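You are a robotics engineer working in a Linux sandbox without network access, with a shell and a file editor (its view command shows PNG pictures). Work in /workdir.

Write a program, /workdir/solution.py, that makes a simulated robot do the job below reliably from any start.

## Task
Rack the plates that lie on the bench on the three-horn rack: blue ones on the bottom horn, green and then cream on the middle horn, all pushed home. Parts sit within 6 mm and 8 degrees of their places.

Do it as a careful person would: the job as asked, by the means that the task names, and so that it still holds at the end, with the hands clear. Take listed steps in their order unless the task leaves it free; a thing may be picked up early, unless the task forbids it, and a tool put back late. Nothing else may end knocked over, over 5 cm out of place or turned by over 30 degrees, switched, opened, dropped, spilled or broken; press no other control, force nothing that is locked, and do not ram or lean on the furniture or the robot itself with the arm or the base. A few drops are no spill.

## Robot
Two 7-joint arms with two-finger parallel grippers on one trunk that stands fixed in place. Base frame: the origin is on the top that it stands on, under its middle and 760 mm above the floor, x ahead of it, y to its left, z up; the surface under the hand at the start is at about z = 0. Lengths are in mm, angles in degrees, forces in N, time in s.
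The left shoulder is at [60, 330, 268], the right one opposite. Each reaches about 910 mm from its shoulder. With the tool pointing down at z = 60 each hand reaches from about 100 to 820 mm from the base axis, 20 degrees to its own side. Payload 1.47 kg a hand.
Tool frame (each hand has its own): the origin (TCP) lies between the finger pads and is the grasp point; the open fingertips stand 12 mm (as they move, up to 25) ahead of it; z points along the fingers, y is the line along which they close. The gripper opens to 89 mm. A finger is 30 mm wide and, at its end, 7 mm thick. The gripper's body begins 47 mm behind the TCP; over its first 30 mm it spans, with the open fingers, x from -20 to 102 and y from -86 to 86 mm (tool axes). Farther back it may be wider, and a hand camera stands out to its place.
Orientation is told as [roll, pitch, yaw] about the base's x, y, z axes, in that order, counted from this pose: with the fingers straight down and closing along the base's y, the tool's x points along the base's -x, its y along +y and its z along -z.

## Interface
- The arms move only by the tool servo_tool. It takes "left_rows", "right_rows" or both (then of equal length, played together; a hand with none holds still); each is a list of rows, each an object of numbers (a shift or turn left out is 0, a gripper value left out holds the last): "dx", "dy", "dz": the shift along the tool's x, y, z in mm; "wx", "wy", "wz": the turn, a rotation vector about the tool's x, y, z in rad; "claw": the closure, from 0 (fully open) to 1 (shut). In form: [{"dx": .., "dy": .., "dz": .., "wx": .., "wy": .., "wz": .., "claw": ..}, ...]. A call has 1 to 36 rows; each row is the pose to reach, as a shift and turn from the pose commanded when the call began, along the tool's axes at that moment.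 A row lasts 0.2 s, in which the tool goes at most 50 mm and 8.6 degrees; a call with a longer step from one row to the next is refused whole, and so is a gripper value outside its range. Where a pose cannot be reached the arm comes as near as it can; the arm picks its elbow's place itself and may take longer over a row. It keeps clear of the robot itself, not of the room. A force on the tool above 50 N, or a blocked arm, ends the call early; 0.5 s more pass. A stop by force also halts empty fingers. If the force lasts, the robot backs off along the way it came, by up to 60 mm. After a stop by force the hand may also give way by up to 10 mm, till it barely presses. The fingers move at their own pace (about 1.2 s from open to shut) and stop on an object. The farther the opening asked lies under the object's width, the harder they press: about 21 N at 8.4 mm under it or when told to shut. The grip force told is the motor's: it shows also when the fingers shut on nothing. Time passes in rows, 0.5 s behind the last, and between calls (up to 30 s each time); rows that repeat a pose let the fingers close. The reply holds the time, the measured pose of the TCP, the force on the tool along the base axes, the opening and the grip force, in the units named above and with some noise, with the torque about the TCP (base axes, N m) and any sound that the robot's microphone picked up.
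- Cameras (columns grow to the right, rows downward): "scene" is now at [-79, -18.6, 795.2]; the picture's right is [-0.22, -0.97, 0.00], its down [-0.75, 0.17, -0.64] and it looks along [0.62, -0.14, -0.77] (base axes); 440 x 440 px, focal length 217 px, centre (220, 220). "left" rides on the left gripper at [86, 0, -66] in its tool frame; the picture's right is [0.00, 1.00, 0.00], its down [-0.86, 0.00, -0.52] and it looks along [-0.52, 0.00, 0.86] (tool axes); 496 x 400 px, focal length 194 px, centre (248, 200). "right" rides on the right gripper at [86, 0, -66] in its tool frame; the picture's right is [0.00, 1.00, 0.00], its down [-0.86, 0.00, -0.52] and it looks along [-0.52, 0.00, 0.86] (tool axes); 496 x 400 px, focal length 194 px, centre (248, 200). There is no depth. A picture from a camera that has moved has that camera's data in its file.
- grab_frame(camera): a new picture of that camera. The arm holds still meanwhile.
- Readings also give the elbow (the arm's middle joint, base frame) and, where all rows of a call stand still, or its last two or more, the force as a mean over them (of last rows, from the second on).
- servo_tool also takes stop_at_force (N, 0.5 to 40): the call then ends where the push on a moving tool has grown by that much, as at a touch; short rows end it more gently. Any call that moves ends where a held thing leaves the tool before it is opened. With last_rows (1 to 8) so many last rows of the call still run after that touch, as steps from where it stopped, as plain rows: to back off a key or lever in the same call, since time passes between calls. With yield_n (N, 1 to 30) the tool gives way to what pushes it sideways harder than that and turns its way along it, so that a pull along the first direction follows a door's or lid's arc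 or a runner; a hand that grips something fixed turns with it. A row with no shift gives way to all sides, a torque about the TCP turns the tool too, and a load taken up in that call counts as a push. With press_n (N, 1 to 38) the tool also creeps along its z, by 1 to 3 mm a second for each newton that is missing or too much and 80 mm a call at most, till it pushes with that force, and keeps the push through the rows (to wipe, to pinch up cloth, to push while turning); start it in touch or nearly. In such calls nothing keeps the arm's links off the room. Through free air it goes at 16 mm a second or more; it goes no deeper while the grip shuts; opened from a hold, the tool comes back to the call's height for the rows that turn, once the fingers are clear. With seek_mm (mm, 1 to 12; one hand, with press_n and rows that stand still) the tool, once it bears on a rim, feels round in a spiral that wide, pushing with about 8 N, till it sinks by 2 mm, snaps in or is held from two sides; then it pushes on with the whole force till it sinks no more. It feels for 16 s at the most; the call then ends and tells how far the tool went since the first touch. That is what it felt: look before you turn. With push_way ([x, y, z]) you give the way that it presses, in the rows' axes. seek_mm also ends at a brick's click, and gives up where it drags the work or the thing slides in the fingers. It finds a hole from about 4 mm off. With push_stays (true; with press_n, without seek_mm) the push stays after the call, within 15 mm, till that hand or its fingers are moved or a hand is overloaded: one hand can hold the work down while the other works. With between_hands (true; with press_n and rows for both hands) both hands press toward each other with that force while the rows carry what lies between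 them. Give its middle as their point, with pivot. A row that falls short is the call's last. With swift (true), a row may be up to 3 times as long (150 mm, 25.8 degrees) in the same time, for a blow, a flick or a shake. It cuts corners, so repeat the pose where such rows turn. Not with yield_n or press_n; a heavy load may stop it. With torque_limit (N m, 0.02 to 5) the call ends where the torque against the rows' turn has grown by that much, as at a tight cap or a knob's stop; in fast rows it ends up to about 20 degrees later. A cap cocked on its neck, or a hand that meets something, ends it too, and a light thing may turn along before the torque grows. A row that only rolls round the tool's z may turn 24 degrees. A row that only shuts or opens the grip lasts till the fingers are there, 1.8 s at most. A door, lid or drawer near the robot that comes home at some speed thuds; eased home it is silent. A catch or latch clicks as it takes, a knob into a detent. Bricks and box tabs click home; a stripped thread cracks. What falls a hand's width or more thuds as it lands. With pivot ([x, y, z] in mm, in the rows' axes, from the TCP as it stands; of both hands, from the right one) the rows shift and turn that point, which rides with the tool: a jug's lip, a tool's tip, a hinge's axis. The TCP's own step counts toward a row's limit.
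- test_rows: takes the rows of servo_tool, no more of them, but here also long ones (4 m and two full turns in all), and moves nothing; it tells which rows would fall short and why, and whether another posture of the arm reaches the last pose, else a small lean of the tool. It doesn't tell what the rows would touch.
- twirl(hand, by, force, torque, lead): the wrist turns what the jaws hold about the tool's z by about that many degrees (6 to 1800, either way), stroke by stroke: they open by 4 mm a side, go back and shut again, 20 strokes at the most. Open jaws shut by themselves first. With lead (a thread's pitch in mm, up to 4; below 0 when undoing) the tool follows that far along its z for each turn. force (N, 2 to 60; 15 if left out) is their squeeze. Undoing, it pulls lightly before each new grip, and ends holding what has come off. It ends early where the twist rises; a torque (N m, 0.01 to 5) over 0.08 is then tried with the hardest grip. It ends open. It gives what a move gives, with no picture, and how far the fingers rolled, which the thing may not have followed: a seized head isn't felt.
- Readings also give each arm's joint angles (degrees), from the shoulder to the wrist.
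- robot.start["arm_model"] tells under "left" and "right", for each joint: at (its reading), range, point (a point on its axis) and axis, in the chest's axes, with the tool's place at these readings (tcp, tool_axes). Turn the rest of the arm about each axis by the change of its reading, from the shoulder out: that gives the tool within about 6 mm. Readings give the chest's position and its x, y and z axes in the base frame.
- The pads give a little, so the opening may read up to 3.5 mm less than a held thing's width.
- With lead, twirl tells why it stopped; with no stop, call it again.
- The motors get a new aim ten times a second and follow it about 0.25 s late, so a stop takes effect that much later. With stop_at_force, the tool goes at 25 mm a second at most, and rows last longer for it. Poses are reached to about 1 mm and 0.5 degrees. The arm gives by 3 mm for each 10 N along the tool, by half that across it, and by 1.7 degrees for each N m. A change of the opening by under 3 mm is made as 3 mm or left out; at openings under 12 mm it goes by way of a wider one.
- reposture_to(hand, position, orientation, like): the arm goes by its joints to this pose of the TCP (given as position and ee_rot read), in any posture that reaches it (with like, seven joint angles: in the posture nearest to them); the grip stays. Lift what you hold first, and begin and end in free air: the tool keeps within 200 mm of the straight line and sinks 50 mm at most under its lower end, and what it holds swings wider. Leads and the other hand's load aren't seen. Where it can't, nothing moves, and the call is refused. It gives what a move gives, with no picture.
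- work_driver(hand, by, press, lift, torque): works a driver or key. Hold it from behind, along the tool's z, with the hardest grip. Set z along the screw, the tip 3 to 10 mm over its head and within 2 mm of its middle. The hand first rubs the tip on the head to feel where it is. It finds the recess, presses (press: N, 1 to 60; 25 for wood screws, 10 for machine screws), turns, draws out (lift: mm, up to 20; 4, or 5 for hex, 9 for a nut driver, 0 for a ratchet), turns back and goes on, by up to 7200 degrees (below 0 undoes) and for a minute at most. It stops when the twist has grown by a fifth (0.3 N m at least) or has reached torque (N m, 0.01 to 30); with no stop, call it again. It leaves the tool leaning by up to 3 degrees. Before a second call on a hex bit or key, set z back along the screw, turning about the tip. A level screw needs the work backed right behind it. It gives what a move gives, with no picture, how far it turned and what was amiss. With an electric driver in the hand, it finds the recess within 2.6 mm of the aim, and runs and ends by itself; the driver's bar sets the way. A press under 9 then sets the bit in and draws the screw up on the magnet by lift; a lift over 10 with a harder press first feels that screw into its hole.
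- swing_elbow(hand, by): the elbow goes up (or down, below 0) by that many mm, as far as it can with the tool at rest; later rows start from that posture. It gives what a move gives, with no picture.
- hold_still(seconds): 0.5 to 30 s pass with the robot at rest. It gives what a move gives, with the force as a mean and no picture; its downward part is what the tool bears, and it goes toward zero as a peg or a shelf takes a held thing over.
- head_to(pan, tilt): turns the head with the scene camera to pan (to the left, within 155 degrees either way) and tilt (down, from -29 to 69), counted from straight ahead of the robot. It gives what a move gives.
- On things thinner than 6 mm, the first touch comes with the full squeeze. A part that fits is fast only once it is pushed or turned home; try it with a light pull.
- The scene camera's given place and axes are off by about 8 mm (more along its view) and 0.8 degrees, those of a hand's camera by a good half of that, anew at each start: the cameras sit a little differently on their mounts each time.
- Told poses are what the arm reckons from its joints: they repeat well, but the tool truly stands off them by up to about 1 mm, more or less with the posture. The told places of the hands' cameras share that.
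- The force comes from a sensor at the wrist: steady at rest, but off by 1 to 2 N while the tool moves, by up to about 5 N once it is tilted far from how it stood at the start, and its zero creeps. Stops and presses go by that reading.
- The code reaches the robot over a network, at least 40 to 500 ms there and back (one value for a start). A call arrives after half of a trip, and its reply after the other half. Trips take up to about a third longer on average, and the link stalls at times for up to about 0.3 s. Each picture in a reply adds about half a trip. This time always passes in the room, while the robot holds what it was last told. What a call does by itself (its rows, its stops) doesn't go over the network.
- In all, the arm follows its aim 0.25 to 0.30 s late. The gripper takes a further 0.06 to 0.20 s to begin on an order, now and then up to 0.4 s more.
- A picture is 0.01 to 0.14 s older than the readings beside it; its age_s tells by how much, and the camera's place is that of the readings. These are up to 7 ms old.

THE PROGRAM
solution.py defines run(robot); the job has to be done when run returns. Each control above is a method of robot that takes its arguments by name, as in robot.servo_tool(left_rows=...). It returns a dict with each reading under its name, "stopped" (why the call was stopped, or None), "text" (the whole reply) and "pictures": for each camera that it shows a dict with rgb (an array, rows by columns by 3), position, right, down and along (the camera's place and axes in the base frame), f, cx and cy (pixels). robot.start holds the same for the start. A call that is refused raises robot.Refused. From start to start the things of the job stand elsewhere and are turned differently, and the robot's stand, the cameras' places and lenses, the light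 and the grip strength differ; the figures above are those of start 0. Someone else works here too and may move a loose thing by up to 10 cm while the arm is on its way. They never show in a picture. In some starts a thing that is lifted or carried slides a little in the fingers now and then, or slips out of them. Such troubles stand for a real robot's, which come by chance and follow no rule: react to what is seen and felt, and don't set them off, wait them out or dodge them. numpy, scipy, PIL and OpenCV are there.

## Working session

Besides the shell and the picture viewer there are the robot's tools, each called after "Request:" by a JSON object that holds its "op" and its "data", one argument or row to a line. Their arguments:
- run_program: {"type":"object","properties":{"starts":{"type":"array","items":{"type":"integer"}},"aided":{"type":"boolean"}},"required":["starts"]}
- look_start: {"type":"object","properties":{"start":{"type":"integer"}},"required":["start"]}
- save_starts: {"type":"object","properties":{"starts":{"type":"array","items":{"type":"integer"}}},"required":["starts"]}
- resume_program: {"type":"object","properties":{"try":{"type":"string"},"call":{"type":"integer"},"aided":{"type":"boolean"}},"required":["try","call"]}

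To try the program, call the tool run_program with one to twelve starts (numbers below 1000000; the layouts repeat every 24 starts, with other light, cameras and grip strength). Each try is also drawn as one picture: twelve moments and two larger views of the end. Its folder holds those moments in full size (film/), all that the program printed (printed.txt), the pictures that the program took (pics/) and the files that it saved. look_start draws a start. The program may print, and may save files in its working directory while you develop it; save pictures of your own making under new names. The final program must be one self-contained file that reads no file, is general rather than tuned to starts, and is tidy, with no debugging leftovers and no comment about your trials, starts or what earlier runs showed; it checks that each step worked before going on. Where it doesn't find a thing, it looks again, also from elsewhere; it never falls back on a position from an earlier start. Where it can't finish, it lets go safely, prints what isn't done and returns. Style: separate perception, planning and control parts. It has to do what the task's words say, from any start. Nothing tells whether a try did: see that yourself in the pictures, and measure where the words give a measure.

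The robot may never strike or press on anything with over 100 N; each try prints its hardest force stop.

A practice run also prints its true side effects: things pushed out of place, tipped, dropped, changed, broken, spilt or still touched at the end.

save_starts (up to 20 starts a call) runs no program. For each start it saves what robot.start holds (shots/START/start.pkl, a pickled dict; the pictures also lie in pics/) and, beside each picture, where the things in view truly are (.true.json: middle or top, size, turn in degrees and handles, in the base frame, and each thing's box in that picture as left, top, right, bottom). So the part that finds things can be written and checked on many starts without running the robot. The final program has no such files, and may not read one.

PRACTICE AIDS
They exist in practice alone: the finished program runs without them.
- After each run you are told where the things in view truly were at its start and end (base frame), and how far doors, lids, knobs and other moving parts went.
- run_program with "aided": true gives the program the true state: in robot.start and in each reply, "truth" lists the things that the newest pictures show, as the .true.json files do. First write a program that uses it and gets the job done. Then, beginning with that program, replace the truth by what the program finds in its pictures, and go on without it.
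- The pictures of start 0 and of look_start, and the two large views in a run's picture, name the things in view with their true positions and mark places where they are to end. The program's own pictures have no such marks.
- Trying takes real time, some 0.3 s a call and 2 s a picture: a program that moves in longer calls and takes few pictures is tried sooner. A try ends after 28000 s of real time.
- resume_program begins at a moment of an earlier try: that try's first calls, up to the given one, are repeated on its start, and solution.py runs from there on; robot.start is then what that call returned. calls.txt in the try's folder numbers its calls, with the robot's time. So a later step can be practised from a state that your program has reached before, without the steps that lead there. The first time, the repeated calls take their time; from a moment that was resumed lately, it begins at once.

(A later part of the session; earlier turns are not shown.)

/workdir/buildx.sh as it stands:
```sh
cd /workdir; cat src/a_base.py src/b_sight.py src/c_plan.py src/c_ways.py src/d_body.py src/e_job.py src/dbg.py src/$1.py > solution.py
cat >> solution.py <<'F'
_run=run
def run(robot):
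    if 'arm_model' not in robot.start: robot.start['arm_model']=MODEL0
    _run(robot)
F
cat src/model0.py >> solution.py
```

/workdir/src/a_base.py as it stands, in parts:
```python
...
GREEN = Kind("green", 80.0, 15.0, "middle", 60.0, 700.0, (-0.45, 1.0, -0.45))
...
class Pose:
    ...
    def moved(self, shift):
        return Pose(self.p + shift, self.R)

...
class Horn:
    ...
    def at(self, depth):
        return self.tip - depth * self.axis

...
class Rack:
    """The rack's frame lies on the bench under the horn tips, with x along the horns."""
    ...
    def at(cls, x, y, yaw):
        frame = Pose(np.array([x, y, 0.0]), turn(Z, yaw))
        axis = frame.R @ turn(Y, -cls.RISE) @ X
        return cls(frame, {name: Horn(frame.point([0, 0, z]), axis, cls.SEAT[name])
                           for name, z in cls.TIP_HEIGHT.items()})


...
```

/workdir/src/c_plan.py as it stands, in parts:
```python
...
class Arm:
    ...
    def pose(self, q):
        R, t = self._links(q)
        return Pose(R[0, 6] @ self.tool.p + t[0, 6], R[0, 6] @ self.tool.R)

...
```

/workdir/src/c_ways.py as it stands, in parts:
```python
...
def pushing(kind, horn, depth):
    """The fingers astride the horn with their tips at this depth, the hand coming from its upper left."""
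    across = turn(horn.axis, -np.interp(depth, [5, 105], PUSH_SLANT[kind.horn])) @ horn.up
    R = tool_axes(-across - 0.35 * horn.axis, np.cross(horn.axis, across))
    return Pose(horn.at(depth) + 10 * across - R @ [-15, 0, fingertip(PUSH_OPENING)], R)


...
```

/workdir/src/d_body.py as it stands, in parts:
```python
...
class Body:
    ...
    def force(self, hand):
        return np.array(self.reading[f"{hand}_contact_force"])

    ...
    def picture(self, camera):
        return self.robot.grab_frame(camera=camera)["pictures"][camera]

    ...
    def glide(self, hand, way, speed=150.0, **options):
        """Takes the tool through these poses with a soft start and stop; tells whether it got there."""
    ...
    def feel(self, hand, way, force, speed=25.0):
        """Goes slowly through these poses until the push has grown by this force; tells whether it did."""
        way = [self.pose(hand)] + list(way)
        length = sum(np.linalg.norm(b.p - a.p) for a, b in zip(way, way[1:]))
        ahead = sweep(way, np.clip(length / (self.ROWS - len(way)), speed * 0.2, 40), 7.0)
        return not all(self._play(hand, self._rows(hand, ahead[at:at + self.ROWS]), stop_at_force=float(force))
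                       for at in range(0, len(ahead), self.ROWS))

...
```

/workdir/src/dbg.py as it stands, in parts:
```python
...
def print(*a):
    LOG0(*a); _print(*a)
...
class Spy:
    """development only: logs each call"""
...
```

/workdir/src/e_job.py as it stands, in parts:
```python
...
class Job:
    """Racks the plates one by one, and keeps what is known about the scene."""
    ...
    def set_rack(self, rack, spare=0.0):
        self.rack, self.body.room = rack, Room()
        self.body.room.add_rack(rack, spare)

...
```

Request:
{"op": "run_program", "data": {
  "starts": [24,34],
  "aided": true
}}

```text
start 24: the program ran to its end; ended at 2186 s after 1130 calls; force stops 3, the hardest at 58 N; side effects: none; picture: runs/019_start24/film.png
truly, at the start (base frame, mm): two-kilo weight plate middle [465.0, -37.0, 10.0], turned 87.0 degrees; two-kilo weight plate middle [475.0, -482.0, 10.0], turned 87.0 degrees; two-kilo weight plate middle [460.0, -251.0, 10.0], turned 90.0 degrees; one-kilo weight plate middle [478.0, 193.0, 8.0], turned 88.0 degrees; one-kilo weight plate middle [661.0, 170.0, 8.0], turned 87.0 degrees; one-kilo weight plate middle [705.0, -191.0, 8.0], turned 94.0 degrees; one-kilo weight plate middle [682.0, -543.0, 8.0], turned 99.0 degrees; half-kilo weight plate middle [468.0, -677.0, 6.0], turned 87.0 degrees; half-kilo weight plate middle [657.0, -22.0, 6.0], turned 91.0 degrees; half-kilo weight plate middle [680.0, -360.0, 6.0], turned 90.0 degrees; half-kilo weight plate middle [676.0, -754.0, 6.0], turned 107.0 degrees; one-and-a-half-kilo weight plate middle [248.0, -600.0, 601.0], turned 95.0 degrees; one-and-a-half-kilo weight plate middle [229.0, -600.0, 600.0], turned 92.0 degrees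; five-kilo weight plate middle [233.0, -600.0, 145.0], turned 92.0 degrees
truly, at the end (base frame, mm): two-kilo weight plate middle [256.0, -600.0, 146.0], turned 86.0 degrees; two-kilo weight plate middle [294.0, -600.0, 148.0], turned 89.0 degrees; two-kilo weight plate middle [275.0, -600.0, 147.0], turned 89.0 degrees; one-kilo weight plate middle [243.0, -600.0, 385.0], turned 84.0 degrees; one-kilo weight plate middle [258.0, -600.0, 386.0], turned 86.0 degrees; one-kilo weight plate middle [272.0, -600.0, 387.0], turned 85.0 degrees; half-kilo weight plate middle [311.0, -600.0, 389.0], turned -83.0 degrees; half-kilo weight plate middle [299.0, -600.0, 388.0], turned 87.0 degrees; half-kilo weight plate middle [324.0, -600.0, 390.0], turned 89.0 degrees; one-and-a-half-kilo weight plate middle [248.0, -600.0, 601.0], turned 95.0 degrees; one-and-a-half-kilo weight plate middle [229.0, -600.0, 600.0], turned 92.0 degrees; five-kilo weight plate middle [233.0, -600.0, 145.0], turned 92.0 degrees
truly, parts that move: check scale tare button slides from 0 (shut) to 2 (open) mm: -0 at the start, -0 to -0 on the way, -0 at the end
0.6] tilt 87 yaw 86.0
@@ held green [38.2 -0.2 46.3] slip [-0.2 -0.5  0.1] tilt 87 yaw 86.0
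@@ push green short [0.9 0.9] [258.0, -600.0, 386.0] 87 86.0 F [ 1.5 -0.8 -1.2]
@@ hover right green [ 681.  -544.1] offset [-0.2  0.1] err [-1.3 -1. ]
@@ hover right green [ 626.9 -520.3] offset [-0.1 -0.1] err [-1.2 -0.4]
@@ hover right green [ 525.1 -442.7] offset [-0.4  0. ] err [-1.3 -0.6]
@@ hover right green [ 518.7 -405.7] offset [-2.6 -0.4] err [-1.9 -0.1]
@@ hover right green [ 485.5 -335.9] offset [-2.6 -0.7] err [-2.1 -0.6]
@@ hover left green [ 464.  -219.6] offset [0.8 0.5] err [ 1.8 -0.1]
@@ held green [40.3 -0.2 46.2] slip [-0.2  1.1 -1.4] tilt 87 yaw 85.0
@@ held green [39.9  0.1 45.2] slip [ 0.1  1.5 -0.4] tilt 87 yaw 85.0
@@ push green short [1.1 0.9] [272.0, -600.0, 387.0] 87 85.0 F [ 2.4 -1.  -0.9]
@@ hover left cream [657.9 -20.4] offset [ 0.4 -0.2] err [1.3 1.4]
@@ held cream [36.   0.6 42.8] slip [ 0.6 -0.1 -1.9] tilt 86 yaw 51.0
@@ held cream [35.9  0.7 42.4] slip [ 0.7  0.1 -1.6] tilt 86 yaw 51.0
@@ push cream short [1.  0.7] [286.0, -600.0, 388.0] 87 67.0 F [ 3.  -1.1 -1. ]
@@ hover right cream [ 678.1 -360.8] offset [0.2 0. ] err [-1.6 -0.8]
@@ hover left cream [ 502.6 -162.5] offset [ 0.3 -1.2] err [0.9 0.4]
@@ held cream [37.1  0.3 41.1] slip [ 0.3  1.9 -1.5] tilt 87 yaw 87.0
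@@ held cream [36.2  0.7 40.5] slip [ 0.7  1.7 -0.4] tilt 87 yaw 87.0
@@ push cream short [0.9 0.7] [299.0, -600.0, 388.0] 87 87.0 F [ 2.7 -1.  -0.8]
@@ hover right cream [ 466.4 -677.3] offset [-0.4  0.1] err [-2.  -0.2]
@@ hover right cream [ 493.3 -616.1] offset [-0.3 -0.1] err [-1.  -0.1]
@@ hover right cream [ 497.  -581.5] offset [-0.1  0.4] err [-1.1 -0.1]
@@ hover right cream [ 493.8 -529.4] offset [-0.6 -0.2] err [-1.8 -0.6]
@@ hover right cream [ 488.2 -455. ] offset [-0.4 -0.2] err [-1.2 -0.2]
@@ hover left cream [ 454.3 -201. ] offset [ 0.9 -0.4] err [1.3 0.5]
@@ held cream [34.6  0.3 40.5] slip [0.3 0.6 0.7] tilt 87 yaw -82.0
@@ held cream [34.6  0.1 40.2] slip [0.1 0.8 0.9] tilt 87 yaw -82.0
@@ push cream short [0.9 0.6] [311.0, -600.0, 389.0] 87 -83.0 F [ 3.5 -0.9 -0.9]
@@ hover right cream [ 675.2 -755.9] offset [-0.6  1.1] err [-1.4 -0.8]
@@ hover left cream [ 493.3 -214.5] offset [ 0.4 -0.7] err [ 1.7 -0.2]
@@ held cream [40.5 -0.2 46.5] slip [-0.2  0.5 -7.7] tilt 87 yaw 88.0
@@ held cream [41.   0.6 46.8] slip [ 0.6  0.6 -8.3] tilt 87 yaw 88.0
@@ push cream short [1.  0.8] [324.0, -600.0, 390.0] 87 89.0 F [ 3.6 -1.1 -1.1]
.
.
.
.
.
.
.
.
.
.
.
.

start 34: the program ran to its end; ended at 2098 s after 1062 calls; force stops 1, the hardest at 178 N; side effects: none; picture: runs/019_start34/film.png
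truly, at the start (base frame, mm): two-kilo weight plate middle [506.0, -31.0, 10.0], turned 93.0 degrees; two-kilo weight plate middle [519.0, -489.0, 10.0], turned 99.0 degrees; two-kilo weight plate middle [524.0, -256.0, 10.0], turned 87.0 degrees; one-kilo weight plate middle [509.0, 181.0, 8.0], turned 88.0 degrees; one-kilo weight plate middle [728.0, 208.0, 8.0], turned 112.0 degrees; one-kilo weight plate middle [751.0, -186.0, 8.0], turned 89.0 degrees; one-kilo weight plate middle [732.0, -548.0, 8.0], turned 96.0 degrees; half-kilo weight plate middle [529.0, -696.0, 6.0], turned 95.0 degrees; half-kilo weight plate middle [719.0, -14.0, 6.0], turned 83.0 degrees; half-kilo weight plate middle [717.0, -356.0, 6.0], turned 93.0 degrees; half-kilo weight plate middle [745.0, -736.0, 6.0], turned 83.0 degrees; one-and-a-half-kilo weight plate middle [279.0, -600.0, 600.0], turned 92.0 degrees; one-and-a-half-kilo weight plate middle [298.0, -600.0, 601.0], turned 95.0 degrees
truly, at the end (base frame, mm): two-kilo weight plate middle [306.0, -600.0, 146.0], turned 77.0 degrees; two-kilo weight plate middle [344.0, -600.0, 148.0], turned 88.0 degrees; two-kilo weight plate middle [325.0, -600.0, 147.0], turned 88.0 degrees; one-kilo weight plate middle [279.0, -600.0, 385.0], turned 92.0 degrees; one-kilo weight plate middle [294.0, -600.0, 385.0], turned 91.0 degrees; one-kilo weight plate middle [309.0, -600.0, 386.0], turned 92.0 degrees; one-kilo weight plate middle [324.0, -600.0, 387.0], turned 91.0 degrees; half-kilo weight plate middle [350.0, -600.0, 388.0], turned 90.0 degrees; half-kilo weight plate middle [375.0, -600.0, 390.0], turned 88.0 degrees; one-and-a-half-kilo weight plate middle [298.0, -600.0, 601.0], turned 95.0 degrees; one-and-a-half-kilo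 weight plate middle [279.0, -600.0, 600.0], turned 92.0 degrees; five-kilo weight plate middle [283.0, -600.0, 145.0], turned 92.0 degrees
truly, parts that move: check scale tare button slides from 0 (shut) to 2 (open) mm: -0 at the start, -0 to -0 on the way, -0 at the end
ilt 87 yaw -70.0
@@ push green short [1.4 1.1] [293.0, -600.0, 385.0] 87 -70.0 F [ 2.8 -0.1 -3.5]
@@ hover right green [ 750.9 -185. ] offset [ 0.6 -1. ] err [ 0.5 -0. ]
@@ hover left green [ 532.7 -129.9] offset [0.5 0.3] err [0.2 1.4]
@@ held green [38.9  0.  46.2] slip [ 0.   0.1 -0.4] tilt 86 yaw 85.0
@@ held green [38.2  0.2 46.2] slip [ 0.2 -0.5  0.1] tilt 87 yaw 86.0
@@ push green short [1.2 1. ] [308.0, -600.0, 386.0] 87 86.0 F [ 1.7  1.1 -3.5]
@@ hover right green [ 732.4 -549.5] offset [0.3 0.2] err [ 0.7 -1.3]
@@ hover right green [ 657.9 -513.5] offset [ 0.5 -0.5] err [ 0.4 -1. ]
@@ hover right green [ 529.2 -341.2] offset [ 1.9 -1.2] err [ 1.1 -1.4]
@@ hover left green [ 463.6 -199. ] offset [1.  0.7] err [-0.3  0.7]
@@ held green [38.4  0.7 46.2] slip [ 0.7 -0.3 -0.1] tilt 86 yaw 84.0
@@ held green [38.   0.1 46.4] slip [ 0.1 -0.7  0.1] tilt 87 yaw 85.0
@@ push green short [43.3  8.6  4.1  3.5] [325.0, -600.0, 387.0] 87 91.0 F [ 1.1  1.4 -2. ]
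@@ hover right cream [718.6 -12.4] offset [ 1.  -1.7] err [ 0.6 -0.1]
@@ hover left cream [622.4  -1.7] offset [ 0.8 -0.9] err [0.3 1.4]
@@ held cream [34.1  0.5 41.2] slip [ 0.5 -0.3  0.6] tilt 87 yaw 51.0
@@ held cream [34.2  0.  41.7] slip [ 0.  -0.6  0.1] tilt 87 yaw 51.0
@@ push cream short [2.2 2. ] [338.0, -600.0, 388.0] 87 52.0 F [ 2.8  0.  -2.3]
@@ hover right cream [ 717.1 -357.4] offset [-0.4  1. ] err [-0.3 -0.4]
@@ hover left cream [ 502.5 -162.1] offset [ 0.6 -0.8] err [0.1 1.1]
@@ held cream [35.3  0.8 40.8] slip [ 0.8  0.9 -0. ] tilt 87 yaw 88.0
@@ held cream [34.9  0.1 40.3] slip [0.1 0.9 0.6] tilt 87 yaw 88.0
@@ push cream short [2.9 1.9] [350.0, -600.0, 388.0] 87 90.0 F [ 3.1 -0.4 -2.5]
@@ hover right cream [ 528.3 -696.8] offset [ 1.  -0.4] err [ 0.3 -1.2]
@@ hover left cream [ 486.2 -169.2] offset [ 0.8 -2.3] err [0.  0.6]
@@ held cream [36.1 -0.3 40. ] slip [-0.3  2.  -0.1] tilt 87 yaw 87.0
@@ held cream [35.4  0.3 40.2] slip [0.3 1.3 0.3] tilt 87 yaw 87.0
@@ push cream short [2.9 2.2] [362.0, -600.0, 389.0] 87 89.0 F [ 2.7  0.1 -2.6]
@@ hover right cream [ 744.4 -738.1] offset [0.4 1.2] err [-0.3 -0.9]
@@ hover right cream [ 516.3 -259.9] offset [ 0.9 -3.7] err [ 0.1 -0.5]
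@@ hover left cream [ 463.2 -196.9] offset [ 0.6 -1.1] err [0.8 1.1]
@@ held cream [34.3  0.3 41.7] slip [ 0.3 -0.5  0. ] tilt 87 yaw 85.0
@@ held cream [34.   0.2 41.2] slip [ 0.2 -0.4  0.6] tilt 87 yaw 86.0
@@ push cream short [2.5 1.8] [375.0, -600.0, 390.0] 87 88.0 F [ 2.4  0.1 -2.6]
.
.
.
.
.
.
.
.
.
.
.
.
```

```bash
cd /workdir; for d in 019_start24 019_start34; do echo == $d; grep -n -B2 -A1 'passed its limit\|blocked\|left the tool\|REFUSED' runs/$d/calls.log | grep -v '^[0-9]*.     !' | cut -c1-250; grep 'stops so far' runs/$d/calls.log | cut -c1-60 | uniq; done
```

```text
== 019_start24
177-  #168 servo6 r t264.1 p[450.6,-176.2,60.1] e[1.3,-0.2,-68.5] F[-0.1,0.5,-0.1] T[-0.06,-0.01,0.0] g0.0/20.4 q[-9,8,30,140,-8,32,-84]  
178-  #169 servo11 r t266.9 p[450.6,-177.0,26.9] e[1.2,0.3,-68.5] F[0.2,0.1,-0.6] T[-0.02,0.03,0.0] g0.0/20.3 q[-7,14,27,140,-14,26,-80] {'stop_at_force': 5.0} 
179:  #170 servo27 r t270.0 p[448.6,-153.1,29.1] e[0.8,-1.6,-70.1] F[0.1,0.1,-0.4] T[-0.02,0.0,0.0] g0.0/0.1 q[-2,15,26,138,-17,29,-72] {'stop_at_force': 38.0} STOP row 13 (right hand): the force on the tool passed its limit at 5
181-  #171 servo7 r t272.2 p[448.1,-153.1,120.0] e[0.9,-1.4,-70.0] F[0.6,0.3,-0.5] T[-0.05,0.08,0.0] g0.0/0.0 q[-6,1,31,136,-3,43,-83]  
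--
225-  #195 servo11 r t314.6 p[448.4,-154.8,28.0] e[1.1,0.0,-65.6] F[-0.1,0.3,-0.5] T[-0.05,-0.01,0.0] g0.0/22.3 q[4,14,20,139,-10,27,-82] {'stop_at_force': 5.0} 
227:  #196 servo21 r t317.0 p[449.5,-139.6,28.6] e[0.4,-1.2,-66.7] F[0.2,0.3,-0.6] T[-0.05,0.02,0.0] g0.0/0.1 q[6,15,19,137,-13,29,-77] {'stop_at_force': 38.0} STOP row 10 (right hand): the force on the tool passed its limit at 5
229-  #197 servo7 r t319.0 p[449.1,-139.9,118.0] e[0.4,-1.1,-66.7] F[-0.2,-0.2,-0.5] T[0.01,-0.03,0.0] g0.0/0.1 q[4,2,22,134,-3,43,-85]  
--
715-  #457 servo11 r t796.2 p[456.1,-212.2,26.7] e[-1.3,-0.1,106.7] F[-0.3,0.0,-0.9] T[-0.02,-0.05,0.0] g0.0/22.5 q[-28,16,42,141,-24,27,107] {'stop_at_force': 5.0} 
717:  #458 servo33 r t799.2 p[454.5,-182.2,30.2] e[-0.7,1.5,105.3] F[-0.7,0.0,-1.1] T[-0.04,-0.1,0.01] g4.4/1.0 q[-22,17,41,139,-25,30,115] {'stop_at_force': 38.0} STOP row 13 (right hand): the force on the tool passed its limit at 5
719-  #459 servo7 r t801.1 p[454.0,-182.1,121.0] e[-0.8,1.3,105.3] F[-0.1,0.4,-0.5] T[-0.08,-0.01,0.0] g0.0/0.1 q[-28,-1,49,137,-1,43,97]  
     ! ['stops so far: 1, the hardest at 50 N', 'stopped in 
     ! ['stops so far: 1, the hardest at 50 N']
     ! ['stops so far: 2, the hardest at 50 N', 'stopped in 
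     ! ['stops so far: 2, the hardest at 50 N']
     ! ['stops so far: 3, the hardest at 58 N', 'stopped in 
     ! ['stops so far: 3, the hardest at 58 N']
== 019_start34
838-  #784 servo11 r t1507.8 p[440.3,-579.2,407.1] e[58.7,-7.3,163.5] F[-0.6,2.3,-2.8] T[-0.52,0.09,0.18] g61.9/0.1 q[1,-3,-7,107,-56,96,11] {'stop_at_force': 10.0} 
839-  #785 servo13 r t1511.1 p[361.0,-578.2,405.8] e[58.8,-7.1,164.1] F[6.6,1.4,0.1] T[-0.54,0.17,0.27] g62.3/1.1 q[1,-19,-6,123,-58,96,12]  
840:  #786 servo17 r t1513.6 p[391.1,-557.7,416.2] e[56.5,0.5,172.5] F[-0.5,2.0,-2.8] T[-0.51,0.03,0.1] g62.3/0.0 q[3,-24,-5,125,-58,88,13] {'stop_at_force': 26.0} STOP row 10 (right hand): the force on the tool passed its limit at 1
842-  #787 servo34 r t1520.1 p[356.5,-566.5,412.1] e[59.0,-5.6,167.1] F[-0.3,2.1,-3.1] T[-0.56,0.1,0.13] g60.0/0.0 q[1,-23,-4,126,-59,95,11] {'stop_at_force': 26.0} STOP row 30 (right hand): the force on the tool changed by as much as
     ! ['stops so far: 1, the hardest at 178 N', 'stopped in
     ! ['stops so far: 1, the hardest at 178 N']
```

```bash
cd /workdir && sed -n '822,856p' runs/019_start34/calls.log | grep -v '^     !' | cut -c1-250; sed -n 841p runs/019_start34/calls.log; echo; grep -A4 'hover right\|hover left' runs/019_start24/calls.log | grep "38.0\|hover right" | cut -c1-175 | head -60
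```

```text
  #770 grab_frame {'camera': 'right'}
@@ held green [38.4  0.7 46.2] slip [ 0.7 -0.3 -0.1] tilt 86 yaw 84.0
  #771 servo5 r t1485.5 p[441.6,-594.2,454.6] e[4.0,-44.8,-92.8] F[-0.6,1.4,-11.8] T[-0.32,-0.02,0.05] g14.8/28.0 q[-54,-21,30,112,-32,67,-105]  
  #772 hold_ r t1486.7 p[441.9,-594.2,454.6] e[4.0,-44.8,-92.8] F[-0.6,1.5,-11.6] T[-0.3,-0.02,0.05] g14.8/28.4 q[-54,-21,30,112,-32,67,-105]  
  #773 grab_frame {'camera': 'right'}
@@ held green [38.   0.1 46.4] slip [ 0.1 -0.7  0.1] tilt 87 yaw 85.0
  #774 servo3 r t1488.2 p[436.3,-593.7,454.3] e[4.3,-45.1,-93.0] F[-0.3,1.4,-11.6] T[-0.27,0.0,0.02] g14.8/27.3 q[-54,-22,29,114,-32,66,-105]  
  #775 servo19 r t1492.6 p[390.4,-594.6,451.8] e[4.2,-45.1,-92.9] F[-0.4,1.3,-11.5] T[-0.27,0.0,0.03] g14.8/27.7 q[-51,-31,23,122,-29,64,-110] {'stop_at_force': 8.0} 
  #776 servo2 r t1494.0 p[390.5,-594.5,453.1] e[4.2,-45.1,-93.0] F[-0.7,1.4,-1.8] T[-0.34,-0.07,0.07] g30.8/0.0 q[-51,-31,23,121,-29,64,-110]  
  #777 servo10 r t1496.7 p[457.9,-537.5,512.9] e[4.2,-45.1,-93.0] F[-1.0,1.7,-2.1] T[-0.42,-0.1,0.11] g30.8/0.1 q[-53,-19,37,99,-32,80,-104]  
  #778 servo2 r t1498.3 p[457.6,-537.6,512.8] e[4.2,-45.1,-93.0] F[-0.7,1.9,-2.0] T[-0.42,-0.06,0.06] g61.9/0.2 q[-53,-19,37,99,-32,80,-104]  
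  #779 repos r t1499.9 p[495.5,-509.8,461.7] e[15.9,-42.7,-113.0] F[-0.2,1.6,-1.7] T[-0.36,0.0,0.02] g61.9/0.1 q[-34,-8,30,99,-41,86,-76]  
  #780 repos r t1501.2 p[536.4,-463.5,406.8] e[29.4,-41.8,-132.4] F[-0.3,1.7,-2.0] T[-0.4,-0.01,0.04] g61.9/0.0 q[-30,2,37,98,-50,91,-48]  
  #781 repos r t1502.7 p[517.3,-525.2,405.3] e[47.6,-27.7,-169.0] F[-0.7,1.9,-2.7] T[-0.5,0.02,0.14] g61.9/0.0 q[-10,4,11,96,-52,94,-19]  
  #782 repos r t1504.1 p[491.0,-579.9,411.0] e[58.5,-7.1,163.7] F[-0.5,2.3,-2.7] T[-0.52,0.1,0.16] g61.9/0.1 q[1,6,-7,96,-56,96,10]  
  #783 servo1 r t1504.9 p[492.4,-578.2,410.1] e[58.8,-7.3,163.5] F[0.2,1.9,-2.8] T[-0.49,0.16,0.07] g61.9/0.1 q[1,7,-7,95,-56,97,10]  
  #784 servo11 r t1507.8 p[440.3,-579.2,407.1] e[58.7,-7.3,163.5] F[-0.6,2.3,-2.8] T[-0.52,0.09,0.18] g61.9/0.1 q[1,-3,-7,107,-56,96,11] {'stop_at_force': 10.0} 
  #785 servo13 r t1511.1 p[361.0,-578.2,405.8] e[58.8,-7.1,164.1] F[6.6,1.4,0.1] T[-0.54,0.17,0.27] g62.3/1.1 q[1,-19,-6,123,-58,96,12]  
  #786 servo17 r t1513.6 p[391.1,-557.7,416.2] e[56.5,0.5,172.5] F[-0.5,2.0,-2.8] T[-0.51,0.03,0.1] g62.3/0.0 q[3,-24,-5,125,-58,88,13] {'stop_at_force': 26.0} STOP row 10 (right hand): the force on the tool passed its limit at 1
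  #787 servo34 r t1520.1 p[356.5,-566.5,412.1] e[59.0,-5.6,167.1] F[-0.3,2.1,-3.1] T[-0.56,0.1,0.13] g60.0/0.0 q[1,-23,-4,126,-59,95,11] {'stop_at_force': 26.0} STOP row 30 (right hand): the force on the tool changed by as much as
  #788 servo18 r t1523.8 p[352.1,-567.8,410.8] e[59.4,-6.6,166.8] F[-0.8,2.1,-2.9] T[-0.53,0.06,0.19] g60.0/0.0 q[0,-23,-4,126,-59,95,11] {'stop_at_force': 26.0} STOP row 15 (right hand): the force on the tool changed by as much as
  #789 servo15 r t1526.9 p[351.5,-568.7,410.0] e[59.5,-6.5,166.6] F[1.1,1.4,-2.0] T[-0.48,0.13,0.15] g60.4/0.7 q[0,-23,-4,126,-59,95,11] {'stop_at_force': 26.0} STOP row 12 (right hand): the force on the tool changed by as much as
  #790 grab_frame {'camera': 'right'}
@@ push green short [43.3  8.6  4.1  3.5] [325.0, -600.0, 387.0] 87 91.0 F [ 1.1  1.4 -2. ]
  #791 servo9 r t1529.5 p[491.0,-579.6,410.0] e[58.5,-7.4,163.3] F[-0.4,1.8,-3.1] T[-0.52,0.12,0.14] g60.0/0.0 q[-1,7,-5,95,-56,97,10]  
  #792 repos l t1531.3 p[449.5,87.8,249.3] e[51.8,-3.2,159.1] F[0.6,-3.4,0.2] T[0.35,0.07,-0.23] g78.7/0.1 q[-8,4,18,119,50,79,-30]  
  #793 repos l t1533.1 p[510.1,230.7,419.9] e[0.2,13.0,-179.9] F[0.3,-0.5,0.5] T[0.1,0.08,-0.01] g78.7/0.0 q[-16,-14,25,102,4,78,9]  
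  #794 repos r t1534.6 p[479.9,-520.9,407.6] e[27.9,-5.4,174.0] F[-0.4,1.3,-1.4] T[-0.29,0.0,0.05] g60.0/0.1 q[-31,-3,21,95,-27,91,-6]  
     ! ['stops so far: 1, the hardest at 178 N', 'stopped in row 10 (right hand): the force on the tool passed its limit at 178 N (the readings are from after the stop); the commanded pose is now the measured one']

@@ hover right blue [ 461.2 -250.5] offset [-2.2 -0.7] err [-1.  -0.2]
  #132 servo30 r t198.6 p[456.7,-213.7,29.5] e[0.7,1.5,176.9] F[0.3,-0.4,-0.6] T[0.05,0.04,0.0] g0.0/22.7 q[-22,14,36,141,-21,28,35] {'stop_at_force': 38.0} STOP row 11 (right
@@ hover right blue [ 456.4 -218.6] offset [-2. -1.] err [-1.6 -0.6]
  #144 servo30 r t221.0 p[453.3,-198.1,28.2] e[0.8,-1.5,-75.7] F[-0.5,0.0,-0.6] T[-0.01,-0.07,0.01] g0.0/22.1 q[-26,17,43,140,-27,30,-65] {'stop_at_force': 38.0} STOP row 10 (
  #145 servo7 r t223.0 p[453.2,-197.9,117.8] e[0.8,-1.4,-75.7] F[0.2,0.4,-0.6] T[-0.07,0.02,-0.01] g0.0/22.1 q[-34,-2,53,138,0,42,-85]  
@@ hover right blue [ 456.1 -204.5] offset [-1.7 -0.7] err [-1.5 -0.2]
  #157 servo33 r t246.1 p[450.7,-169.7,29.0] e[0.4,-1.4,-74.1] F[-0.2,0.1,-0.5] T[-0.04,-0.03,0.0] g0.0/17.6 q[-17,17,38,138,-23,30,-66] {'stop_at_force': 38.0} STOP row 16 (r
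@@ hover right blue [ 452.8 -175.1] offset [-1.7 -0.9] err [-0.9 -0.1]
  #170 servo27 r t270.0 p[448.6,-153.1,29.1] e[0.8,-1.6,-70.1] F[0.1,0.1,-0.4] T[-0.02,0.0,0.0] g0.0/0.1 q[-2,15,26,138,-17,29,-72] {'stop_at_force': 38.0} STOP row 13 (right 
@@ hover right blue [ 450.  -160.6] offset [-1.7 -1.1] err [-0.8 -0.8]
@@ hover right blue [ 450.1 -153.2] offset [-1.2 -0.9] err [-1.1 -0.1]
@@ hover right blue [ 450.5 -147.4] offset [-1.5 -1.1] err [-1.  -0.5]
@@ hover right blue [ 448.8 -135. ] offset [-1.2 -0.7] err [-0.4 -0.7]
@@ hover right blue [ 448.3 -130.8] offset [-1.6 -1.1] err [-1.3 -0.9]
@@ hover right blue [ 446.8 -124. ] offset [-1.5 -1.1] err [-0.8 -0.1]
@@ hover right blue [ 474.1 -481.8] offset [-0.6 -0.3] err [-1.5 -0.2]
@@ hover right blue [ 474.4 -470. ] offset [-0.1 -0.1] err [-1.7 -0.1]
@@ hover right blue [ 474.8 -440.9] offset [-0.1 -0.4] err [-1.3 -0.3]
@@ hover right blue [ 475.3 -432.2] offset [ 0.  -0.3] err [-1.6 -0.6]
@@ hover right blue [ 480.3 -409.5] offset [-2.7 -0.5] err [-1.4 -0.9]
@@ hover right blue [ 482.1 -389.7] offset [-2.9 -0.1] err [-1.8 -0.8]
@@ hover right blue [ 482.5 -363.3] offset [-2.7 -0.5] err [-1.3 -0.8]
@@ hover right blue [ 479.8 -333. ] offset [-2.2 -0.3] err [-1.4 -0.3]
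@@ hover right blue [ 477.1 -315.5] offset [-2.4 -0.1] err [-1.2 -0.7]
@@ hover right blue [ 470.6 -276.5] offset [-2.7 -0.5] err [-1.1 -0. ]
@@ hover right blue [ 466.3 -249.7] offset [-2.6 -0.5] err [-1.2 -0.2]
@@ hover right blue [ 458.4 -211.3] offset [-1.8 -0.2] err [-0.4 -0.5]
@@ hover right blue [ 455.7 -189.7] offset [-1.5 -0.8] err [-0.8 -0.5]
@@ hover right blue [ 452.7 -175.4] offset [-2.  -0.8] err [-1.2 -0.2]
@@ hover right blue [ 446.1 -141.5] offset [-1.7 -0.8] err [-0.5 -0.3]
@@ hover right blue [ 446.1 -132.3] offset [-1.7 -0.7] err [-0.6 -0. ]
@@ hover right green [ 706.3 -190.1] offset [-2.  -1.3] err [-0.7 -0.4]
@@ hover right green [ 661.2 -192.2] offset [-1.8 -1.8] err [-0.7 -0.9]
@@ hover right green [ 681.  -544.1] offset [-0.2  0.1] err [-1.3 -1. ]
@@ hover right green [ 626.9 -520.3] offset [-0.1 -0.1] err [-1.2 -0.4]
@@ hover right green [ 525.1 -442.7] offset [-0.4  0. ] err [-1.3 -0.6]
@@ hover right green [ 518.7 -405.7] offset [-2.6 -0.4] err [-1.9 -0.1]
@@ hover right green [ 485.5 -335.9] offset [-2.6 -0.7] err [-2.1 -0.6]
@@ hover right cream [ 678.1 -360.8] offset [0.2 0. ] err [-1.6 -0.8]
@@ hover right cream [ 466.4 -677.3] offset [-0.4  0.1] err [-2.  -0.2]
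@@ hover right cream [ 493.3 -616.1] offset [-0.3 -0.1] err [-1.  -0.1]
@@ hover right cream [ 497.  -581.5] offset [-0.1  0.4] err [-1.1 -0.1]
@@ hover right cream [ 493.8 -529.4] offset [-0.6 -0.2] err [-1.8 -0.6]
@@ hover right cream [ 488.2 -455. ] offset [-0.4 -0.2] err [-1.2 -0.2]
@@ hover right cream [ 675.2 -755.9] offset [-0.6  1.1] err [-1.4 -0.8]
```

```bash
cd /workdir && cat > src/x_exp.py <<'E'
def run(robot):
    r=Spy(robot); job=Job(r); b=job.body; job.set_rack(Rack.at(426,-600,0)); horn=job.rack.horns['middle']; kind=GREEN
    home=pushing(kind,horn,158-60)
    def show(tag):
        b.picture('right'); t=sorted([t for t in r.truth if t['name'].startswith('one-k') and t['centre'][2]>100],key=lambda t:t['centre'][0])
        print('@@',tag,'%.1f'%((b.pose('right').p-home.p)@horn.axis),b.force('right'),(b.reading['stopped'] or '')[30:90],[(x['centre'][0],x['centre'][2],x['tilt'],x['yaw']) for x in t])
    show('start')
    for k in range(14):
        b.feel("right", [home.moved(-14 * horn.axis)], 26, 8); show(k)
        b.glide('right',[home.moved(8*horn.axis)],30)
E
sh buildx.sh x_exp
```

```text
(no output)
```

Request:
{"op": "resume_program", "data": {
  "try": "019_start34",
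  "call": 785,
  "aided": true
}}

```text
start 34: the program ran to its end; ended at 1581 s after 43 calls; force stops 1, the hardest at 127 N; side effects: none; picture: runs/020_start34/film.png
truly, at the start (base frame, mm): two-kilo weight plate middle [506.0, -31.0, 10.0], turned 93.0 degrees; two-kilo weight plate middle [519.0, -489.0, 10.0], turned 99.0 degrees; two-kilo weight plate middle [524.0, -256.0, 10.0], turned 87.0 degrees; one-kilo weight plate middle [509.0, 181.0, 8.0], turned 88.0 degrees; one-kilo weight plate middle [728.0, 208.0, 8.0], turned 112.0 degrees; one-kilo weight plate middle [751.0, -186.0, 8.0], turned 89.0 degrees; one-kilo weight plate middle [732.0, -548.0, 8.0], turned 96.0 degrees; half-kilo weight plate middle [529.0, -696.0, 6.0], turned 95.0 degrees; half-kilo weight plate middle [719.0, -14.0, 6.0], turned 83.0 degrees; half-kilo weight plate middle [717.0, -356.0, 6.0], turned 93.0 degrees; half-kilo weight plate middle [745.0, -736.0, 6.0], turned 83.0 degrees; one-and-a-half-kilo weight plate middle [279.0, -600.0, 600.0], turned 92.0 degrees; one-and-a-half-kilo weight plate middle [298.0, -600.0, 601.0], turned 95.0 degrees
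truly, at the end (base frame, mm): two-kilo weight plate middle [306.0, -600.0, 146.0], turned 77.0 degrees; two-kilo weight plate middle [344.0, -600.0, 148.0], turned 88.0 degrees; two-kilo weight plate middle [325.0, -600.0, 147.0], turned 88.0 degrees; one-kilo weight plate middle [278.0, -600.0, 385.0], turned 91.0 degrees; one-kilo weight plate middle [293.0, -600.0, 385.0], turned 79.0 degrees; one-kilo weight plate middle [308.0, -600.0, 386.0], turned 88.0 degrees; one-kilo weight plate middle [323.0, -600.0, 387.0], turned 89.0 degrees; half-kilo weight plate middle [529.0, -696.0, 6.0], turned 95.0 degrees; half-kilo weight plate middle [719.0, -14.0, 6.0], turned 83.0 degrees; half-kilo weight plate middle [717.0, -356.0, 6.0], turned 93.0 degrees; half-kilo weight plate middle [745.0, -736.0, 6.0], turned 83.0 degrees; one-and-a-half-kilo weight plate middle [298.0, -600.0, 601.0], turned 95.0 degrees; one-and-a-half-kilo weight plate middle [279.0, -600.0, 600.0], turned 92.0 degrees; five-kilo weight plate middle [283.0, -600.0, 145.0], turned 92.0 degrees
@@ 1 1.9 [ 1.7  2.1 -2.8] : the force on the tool changed by as much as was asked; the [(278.0, 384.0, 87, 91.0), (293.0, 385.0, 87, 82.0), (308.0, 386.0, 87, 89.0), (323.0, 387.0, 87, 89.0)]
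@@ 2 2.0 [ 1.7  1.5 -3.7] : the force on the tool changed by as much as was asked; the [(278.0, 384.0, 87, 91.0), (293.0, 385.0, 87, 82.0), (308.0, 386.0, 87, 90.0), (323.0, 387.0, 87, 90.0)]
@@ 3 1.7 [ 1.7  1.4 -3.8] : the force on the tool changed by as much as was asked; the [(278.0, 384.0, 87, 91.0), (293.0, 385.0, 87, 82.0), (308.0, 386.0, 87, 90.0), (323.0, 387.0, 87, 90.0)]
@@ 4 1.9 [ 2.2  2.2 -2.8] : the force on the tool changed by as much as was asked; the [(278.0, 384.0, 87, 91.0), (293.0, 385.0, 87, 82.0), (308.0, 386.0, 87, 90.0), (323.0, 387.0, 87, 90.0)]
@@ 5 2.0 [ 1.6  0.4 -2.9] : the force on the tool changed by as much as was asked; the [(278.0, 384.0, 87, 91.0), (293.0, 385.0, 87, 82.0), (308.0, 386.0, 87, 90.0), (323.0, 387.0, 87, 90.0)]
@@ 6 1.7 [ 1.4  1.3 -2.8] : the force on the tool changed by as much as was asked; the [(278.0, 384.0, 87, 91.0), (293.0, 385.0, 87, 82.0), (308.0, 386.0, 87, 90.0), (323.0, 387.0, 87, 90.0)]
@@ 7 1.7 [ 1.3  1.2 -3.3] : the force on the tool changed by as much as was asked; the [(278.0, 384.0, 87, 91.0), (293.0, 385.0, 87, 82.0), (308.0, 386.0, 87, 90.0), (323.0, 387.0, 87, 90.0)]
@@ 8 1.9 [ 2.1  1.8 -2.6] : the force on the tool changed by as much as was asked; the [(278.0, 384.0, 87, 91.0), (293.0, 385.0, 87, 82.0), (308.0, 386.0, 87, 90.0), (323.0, 387.0, 87, 90.0)]
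@@ 9 1.9 [ 1.6  0.7 -3. ] : the force on the tool changed by as much as was asked; the [(278.0, 384.0, 87, 91.0), (293.0, 385.0, 87, 82.0), (308.0, 386.0, 87, 90.0), (323.0, 387.0, 87, 90.0)]
@@ 10 1.6 [ 1.1  1.7 -2.2] : the force on the tool changed by as much as was asked; the [(278.0, 384.0, 87, 91.0), (293.0, 385.0, 87, 81.0), (308.0, 386.0, 87, 89.0), (323.0, 387.0, 87, 89.0)]
@@ 11 1.6 [ 1.6  0.5 -2.9] : the force on the tool changed by as much as was asked; the [(278.0, 385.0, 87, 91.0), (293.0, 385.0, 87, 79.0), (308.0, 386.0, 87, 88.0), (323.0, 387.0, 87, 89.0)]
@@ 12 2.1 [ 2.   0.3 -3.5] : the force on the tool changed by as much as was asked; the [(278.0, 385.0, 87, 91.0), (293.0, 385.0, 87, 79.0), (308.0, 386.0, 87, 88.0), (323.0, 387.0, 87, 89.0)]
@@ 13 2.3 [ 1.1  1.5 -3.9] : the force on the tool changed by as much as was asked; the [(278.0, 385.0, 87, 91.0), (293.0, 385.0, 87, 79.0), (308.0, 386.0, 87, 88.0), (323.0, 387.0, 87, 89.0)]
```

```bash
cd /workdir; head -16 runs/020_start34/calls.log | cut -c1-260; grep -c STOP runs/020_start34/calls.log; grep -n 'stops so far' runs/020_start34/calls.log | head -2 | cut -c1-200; ls runs/020_start34/pics | head -8
```

```text
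  #1 grab_frame {'camera': 'right'}
@@ start 12.7 [6.6 1.4 0.1]  [(278.0, 385.0, 87, 90.0), (293.0, 385.0, 87, -70.0), (308.0, 386.0, 87, 86.0), (334.0, 388.0, 87, 86.0)]
  #2 servo17 r t1513.8 p[376.8,-566.4,411.6] e[58.6,-4.9,168.1] F[-0.6,2.0,-2.9] T[-0.52,0.06,0.13] g61.9/0.0 q[2,-20,-5,123,-59,93,12] {'stop_at_force': 26.0} STOP row 10 (right hand): the force on the tool passed its limit at 1
     ! ['stops so far: 1, the hardest at 127 N', 'stopped in row 10 (right hand): the force on the tool passed its limit at 127 N (the readings are from after the stop); the commanded pose is now the measured one']
  #3 grab_frame {'camera': 'right'}
@@ 0 28.8 [-0.6  2.  -2.9] : the force on the tool passed its limit at 127 N (the readi [(282.0, 385.0, 87, 95.0), (314.0, 387.0, 87, 83.0), (330.0, 387.0, 87, 93.0), (347.0, 388.0, 87, 93.0)]
  #4 servo7 r t1516.5 p[365.7,-572.3,408.8] e[59.3,-6.8,164.6] F[15.9,8.6,4.5] T[-0.75,0.43,0.38] g65.4/5.1 q[1,-19,-5,123,-58,96,12]  
     ! ['stops so far: 1, the hardest at 127 N']
  #5 servo21 r t1521.1 p[350.0,-573.8,407.6] e[58.9,-6.3,165.8] F[1.7,2.1,-2.8] T[-0.49,-0.01,0.13] g63.1/0.0 q[0,-23,-5,126,-59,95,11] {'stop_at_force': 26.0} STOP row 20 (right hand): the force on the tool changed by as much as
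     ! ['stops so far: 1, the hardest at 127 N']
  #6 grab_frame {'camera': 'right'}
@@ 1 1.9 [ 1.7  2.1 -2.8] : the force on the tool changed by as much as was asked; the [(278.0, 384.0, 87, 91.0), (293.0, 385.0, 87, 82.0), (308.0, 386.0, 87, 89.0), (323.0, 387.0, 87, 89.0)]
  #7 servo5 r t1523.0 p[355.4,-579.8,402.8] e[58.6,-7.2,163.4] F[-0.6,2.0,-3.1] T[-0.53,0.1,0.17] g63.1/0.1 q[0,-20,-6,124,-58,96,12]  
     ! ['stops so far: 1, the hardest at 127 N']
  #8 servo14 r t1526.0 p[350.4,-578.7,402.3] e[58.8,-7.0,164.6] F[1.7,1.5,-3.7] T[-0.52,0.15,0.15] g63.1/0.1 q[0,-22,-6,126,-58,95,12] {'stop_at_force': 26.0} STOP row 12 (right hand): the force on the tool changed by as much as
     ! ['stops so far: 1, the hardest at 127 N']
14
4:     ! ['stops so far: 1, the hardest at 127 N', 'stopped in row 10 (right hand): the force on the tool passed its limit at 127 N (the readings are from after the stop); the commanded pose is now th
8:     ! ['stops so far: 1, the hardest at 127 N']
852_right.json
852_right.png
854_right.json
854_right.png
858_right.json
858_right.png
861_right.json
861_right.png
```

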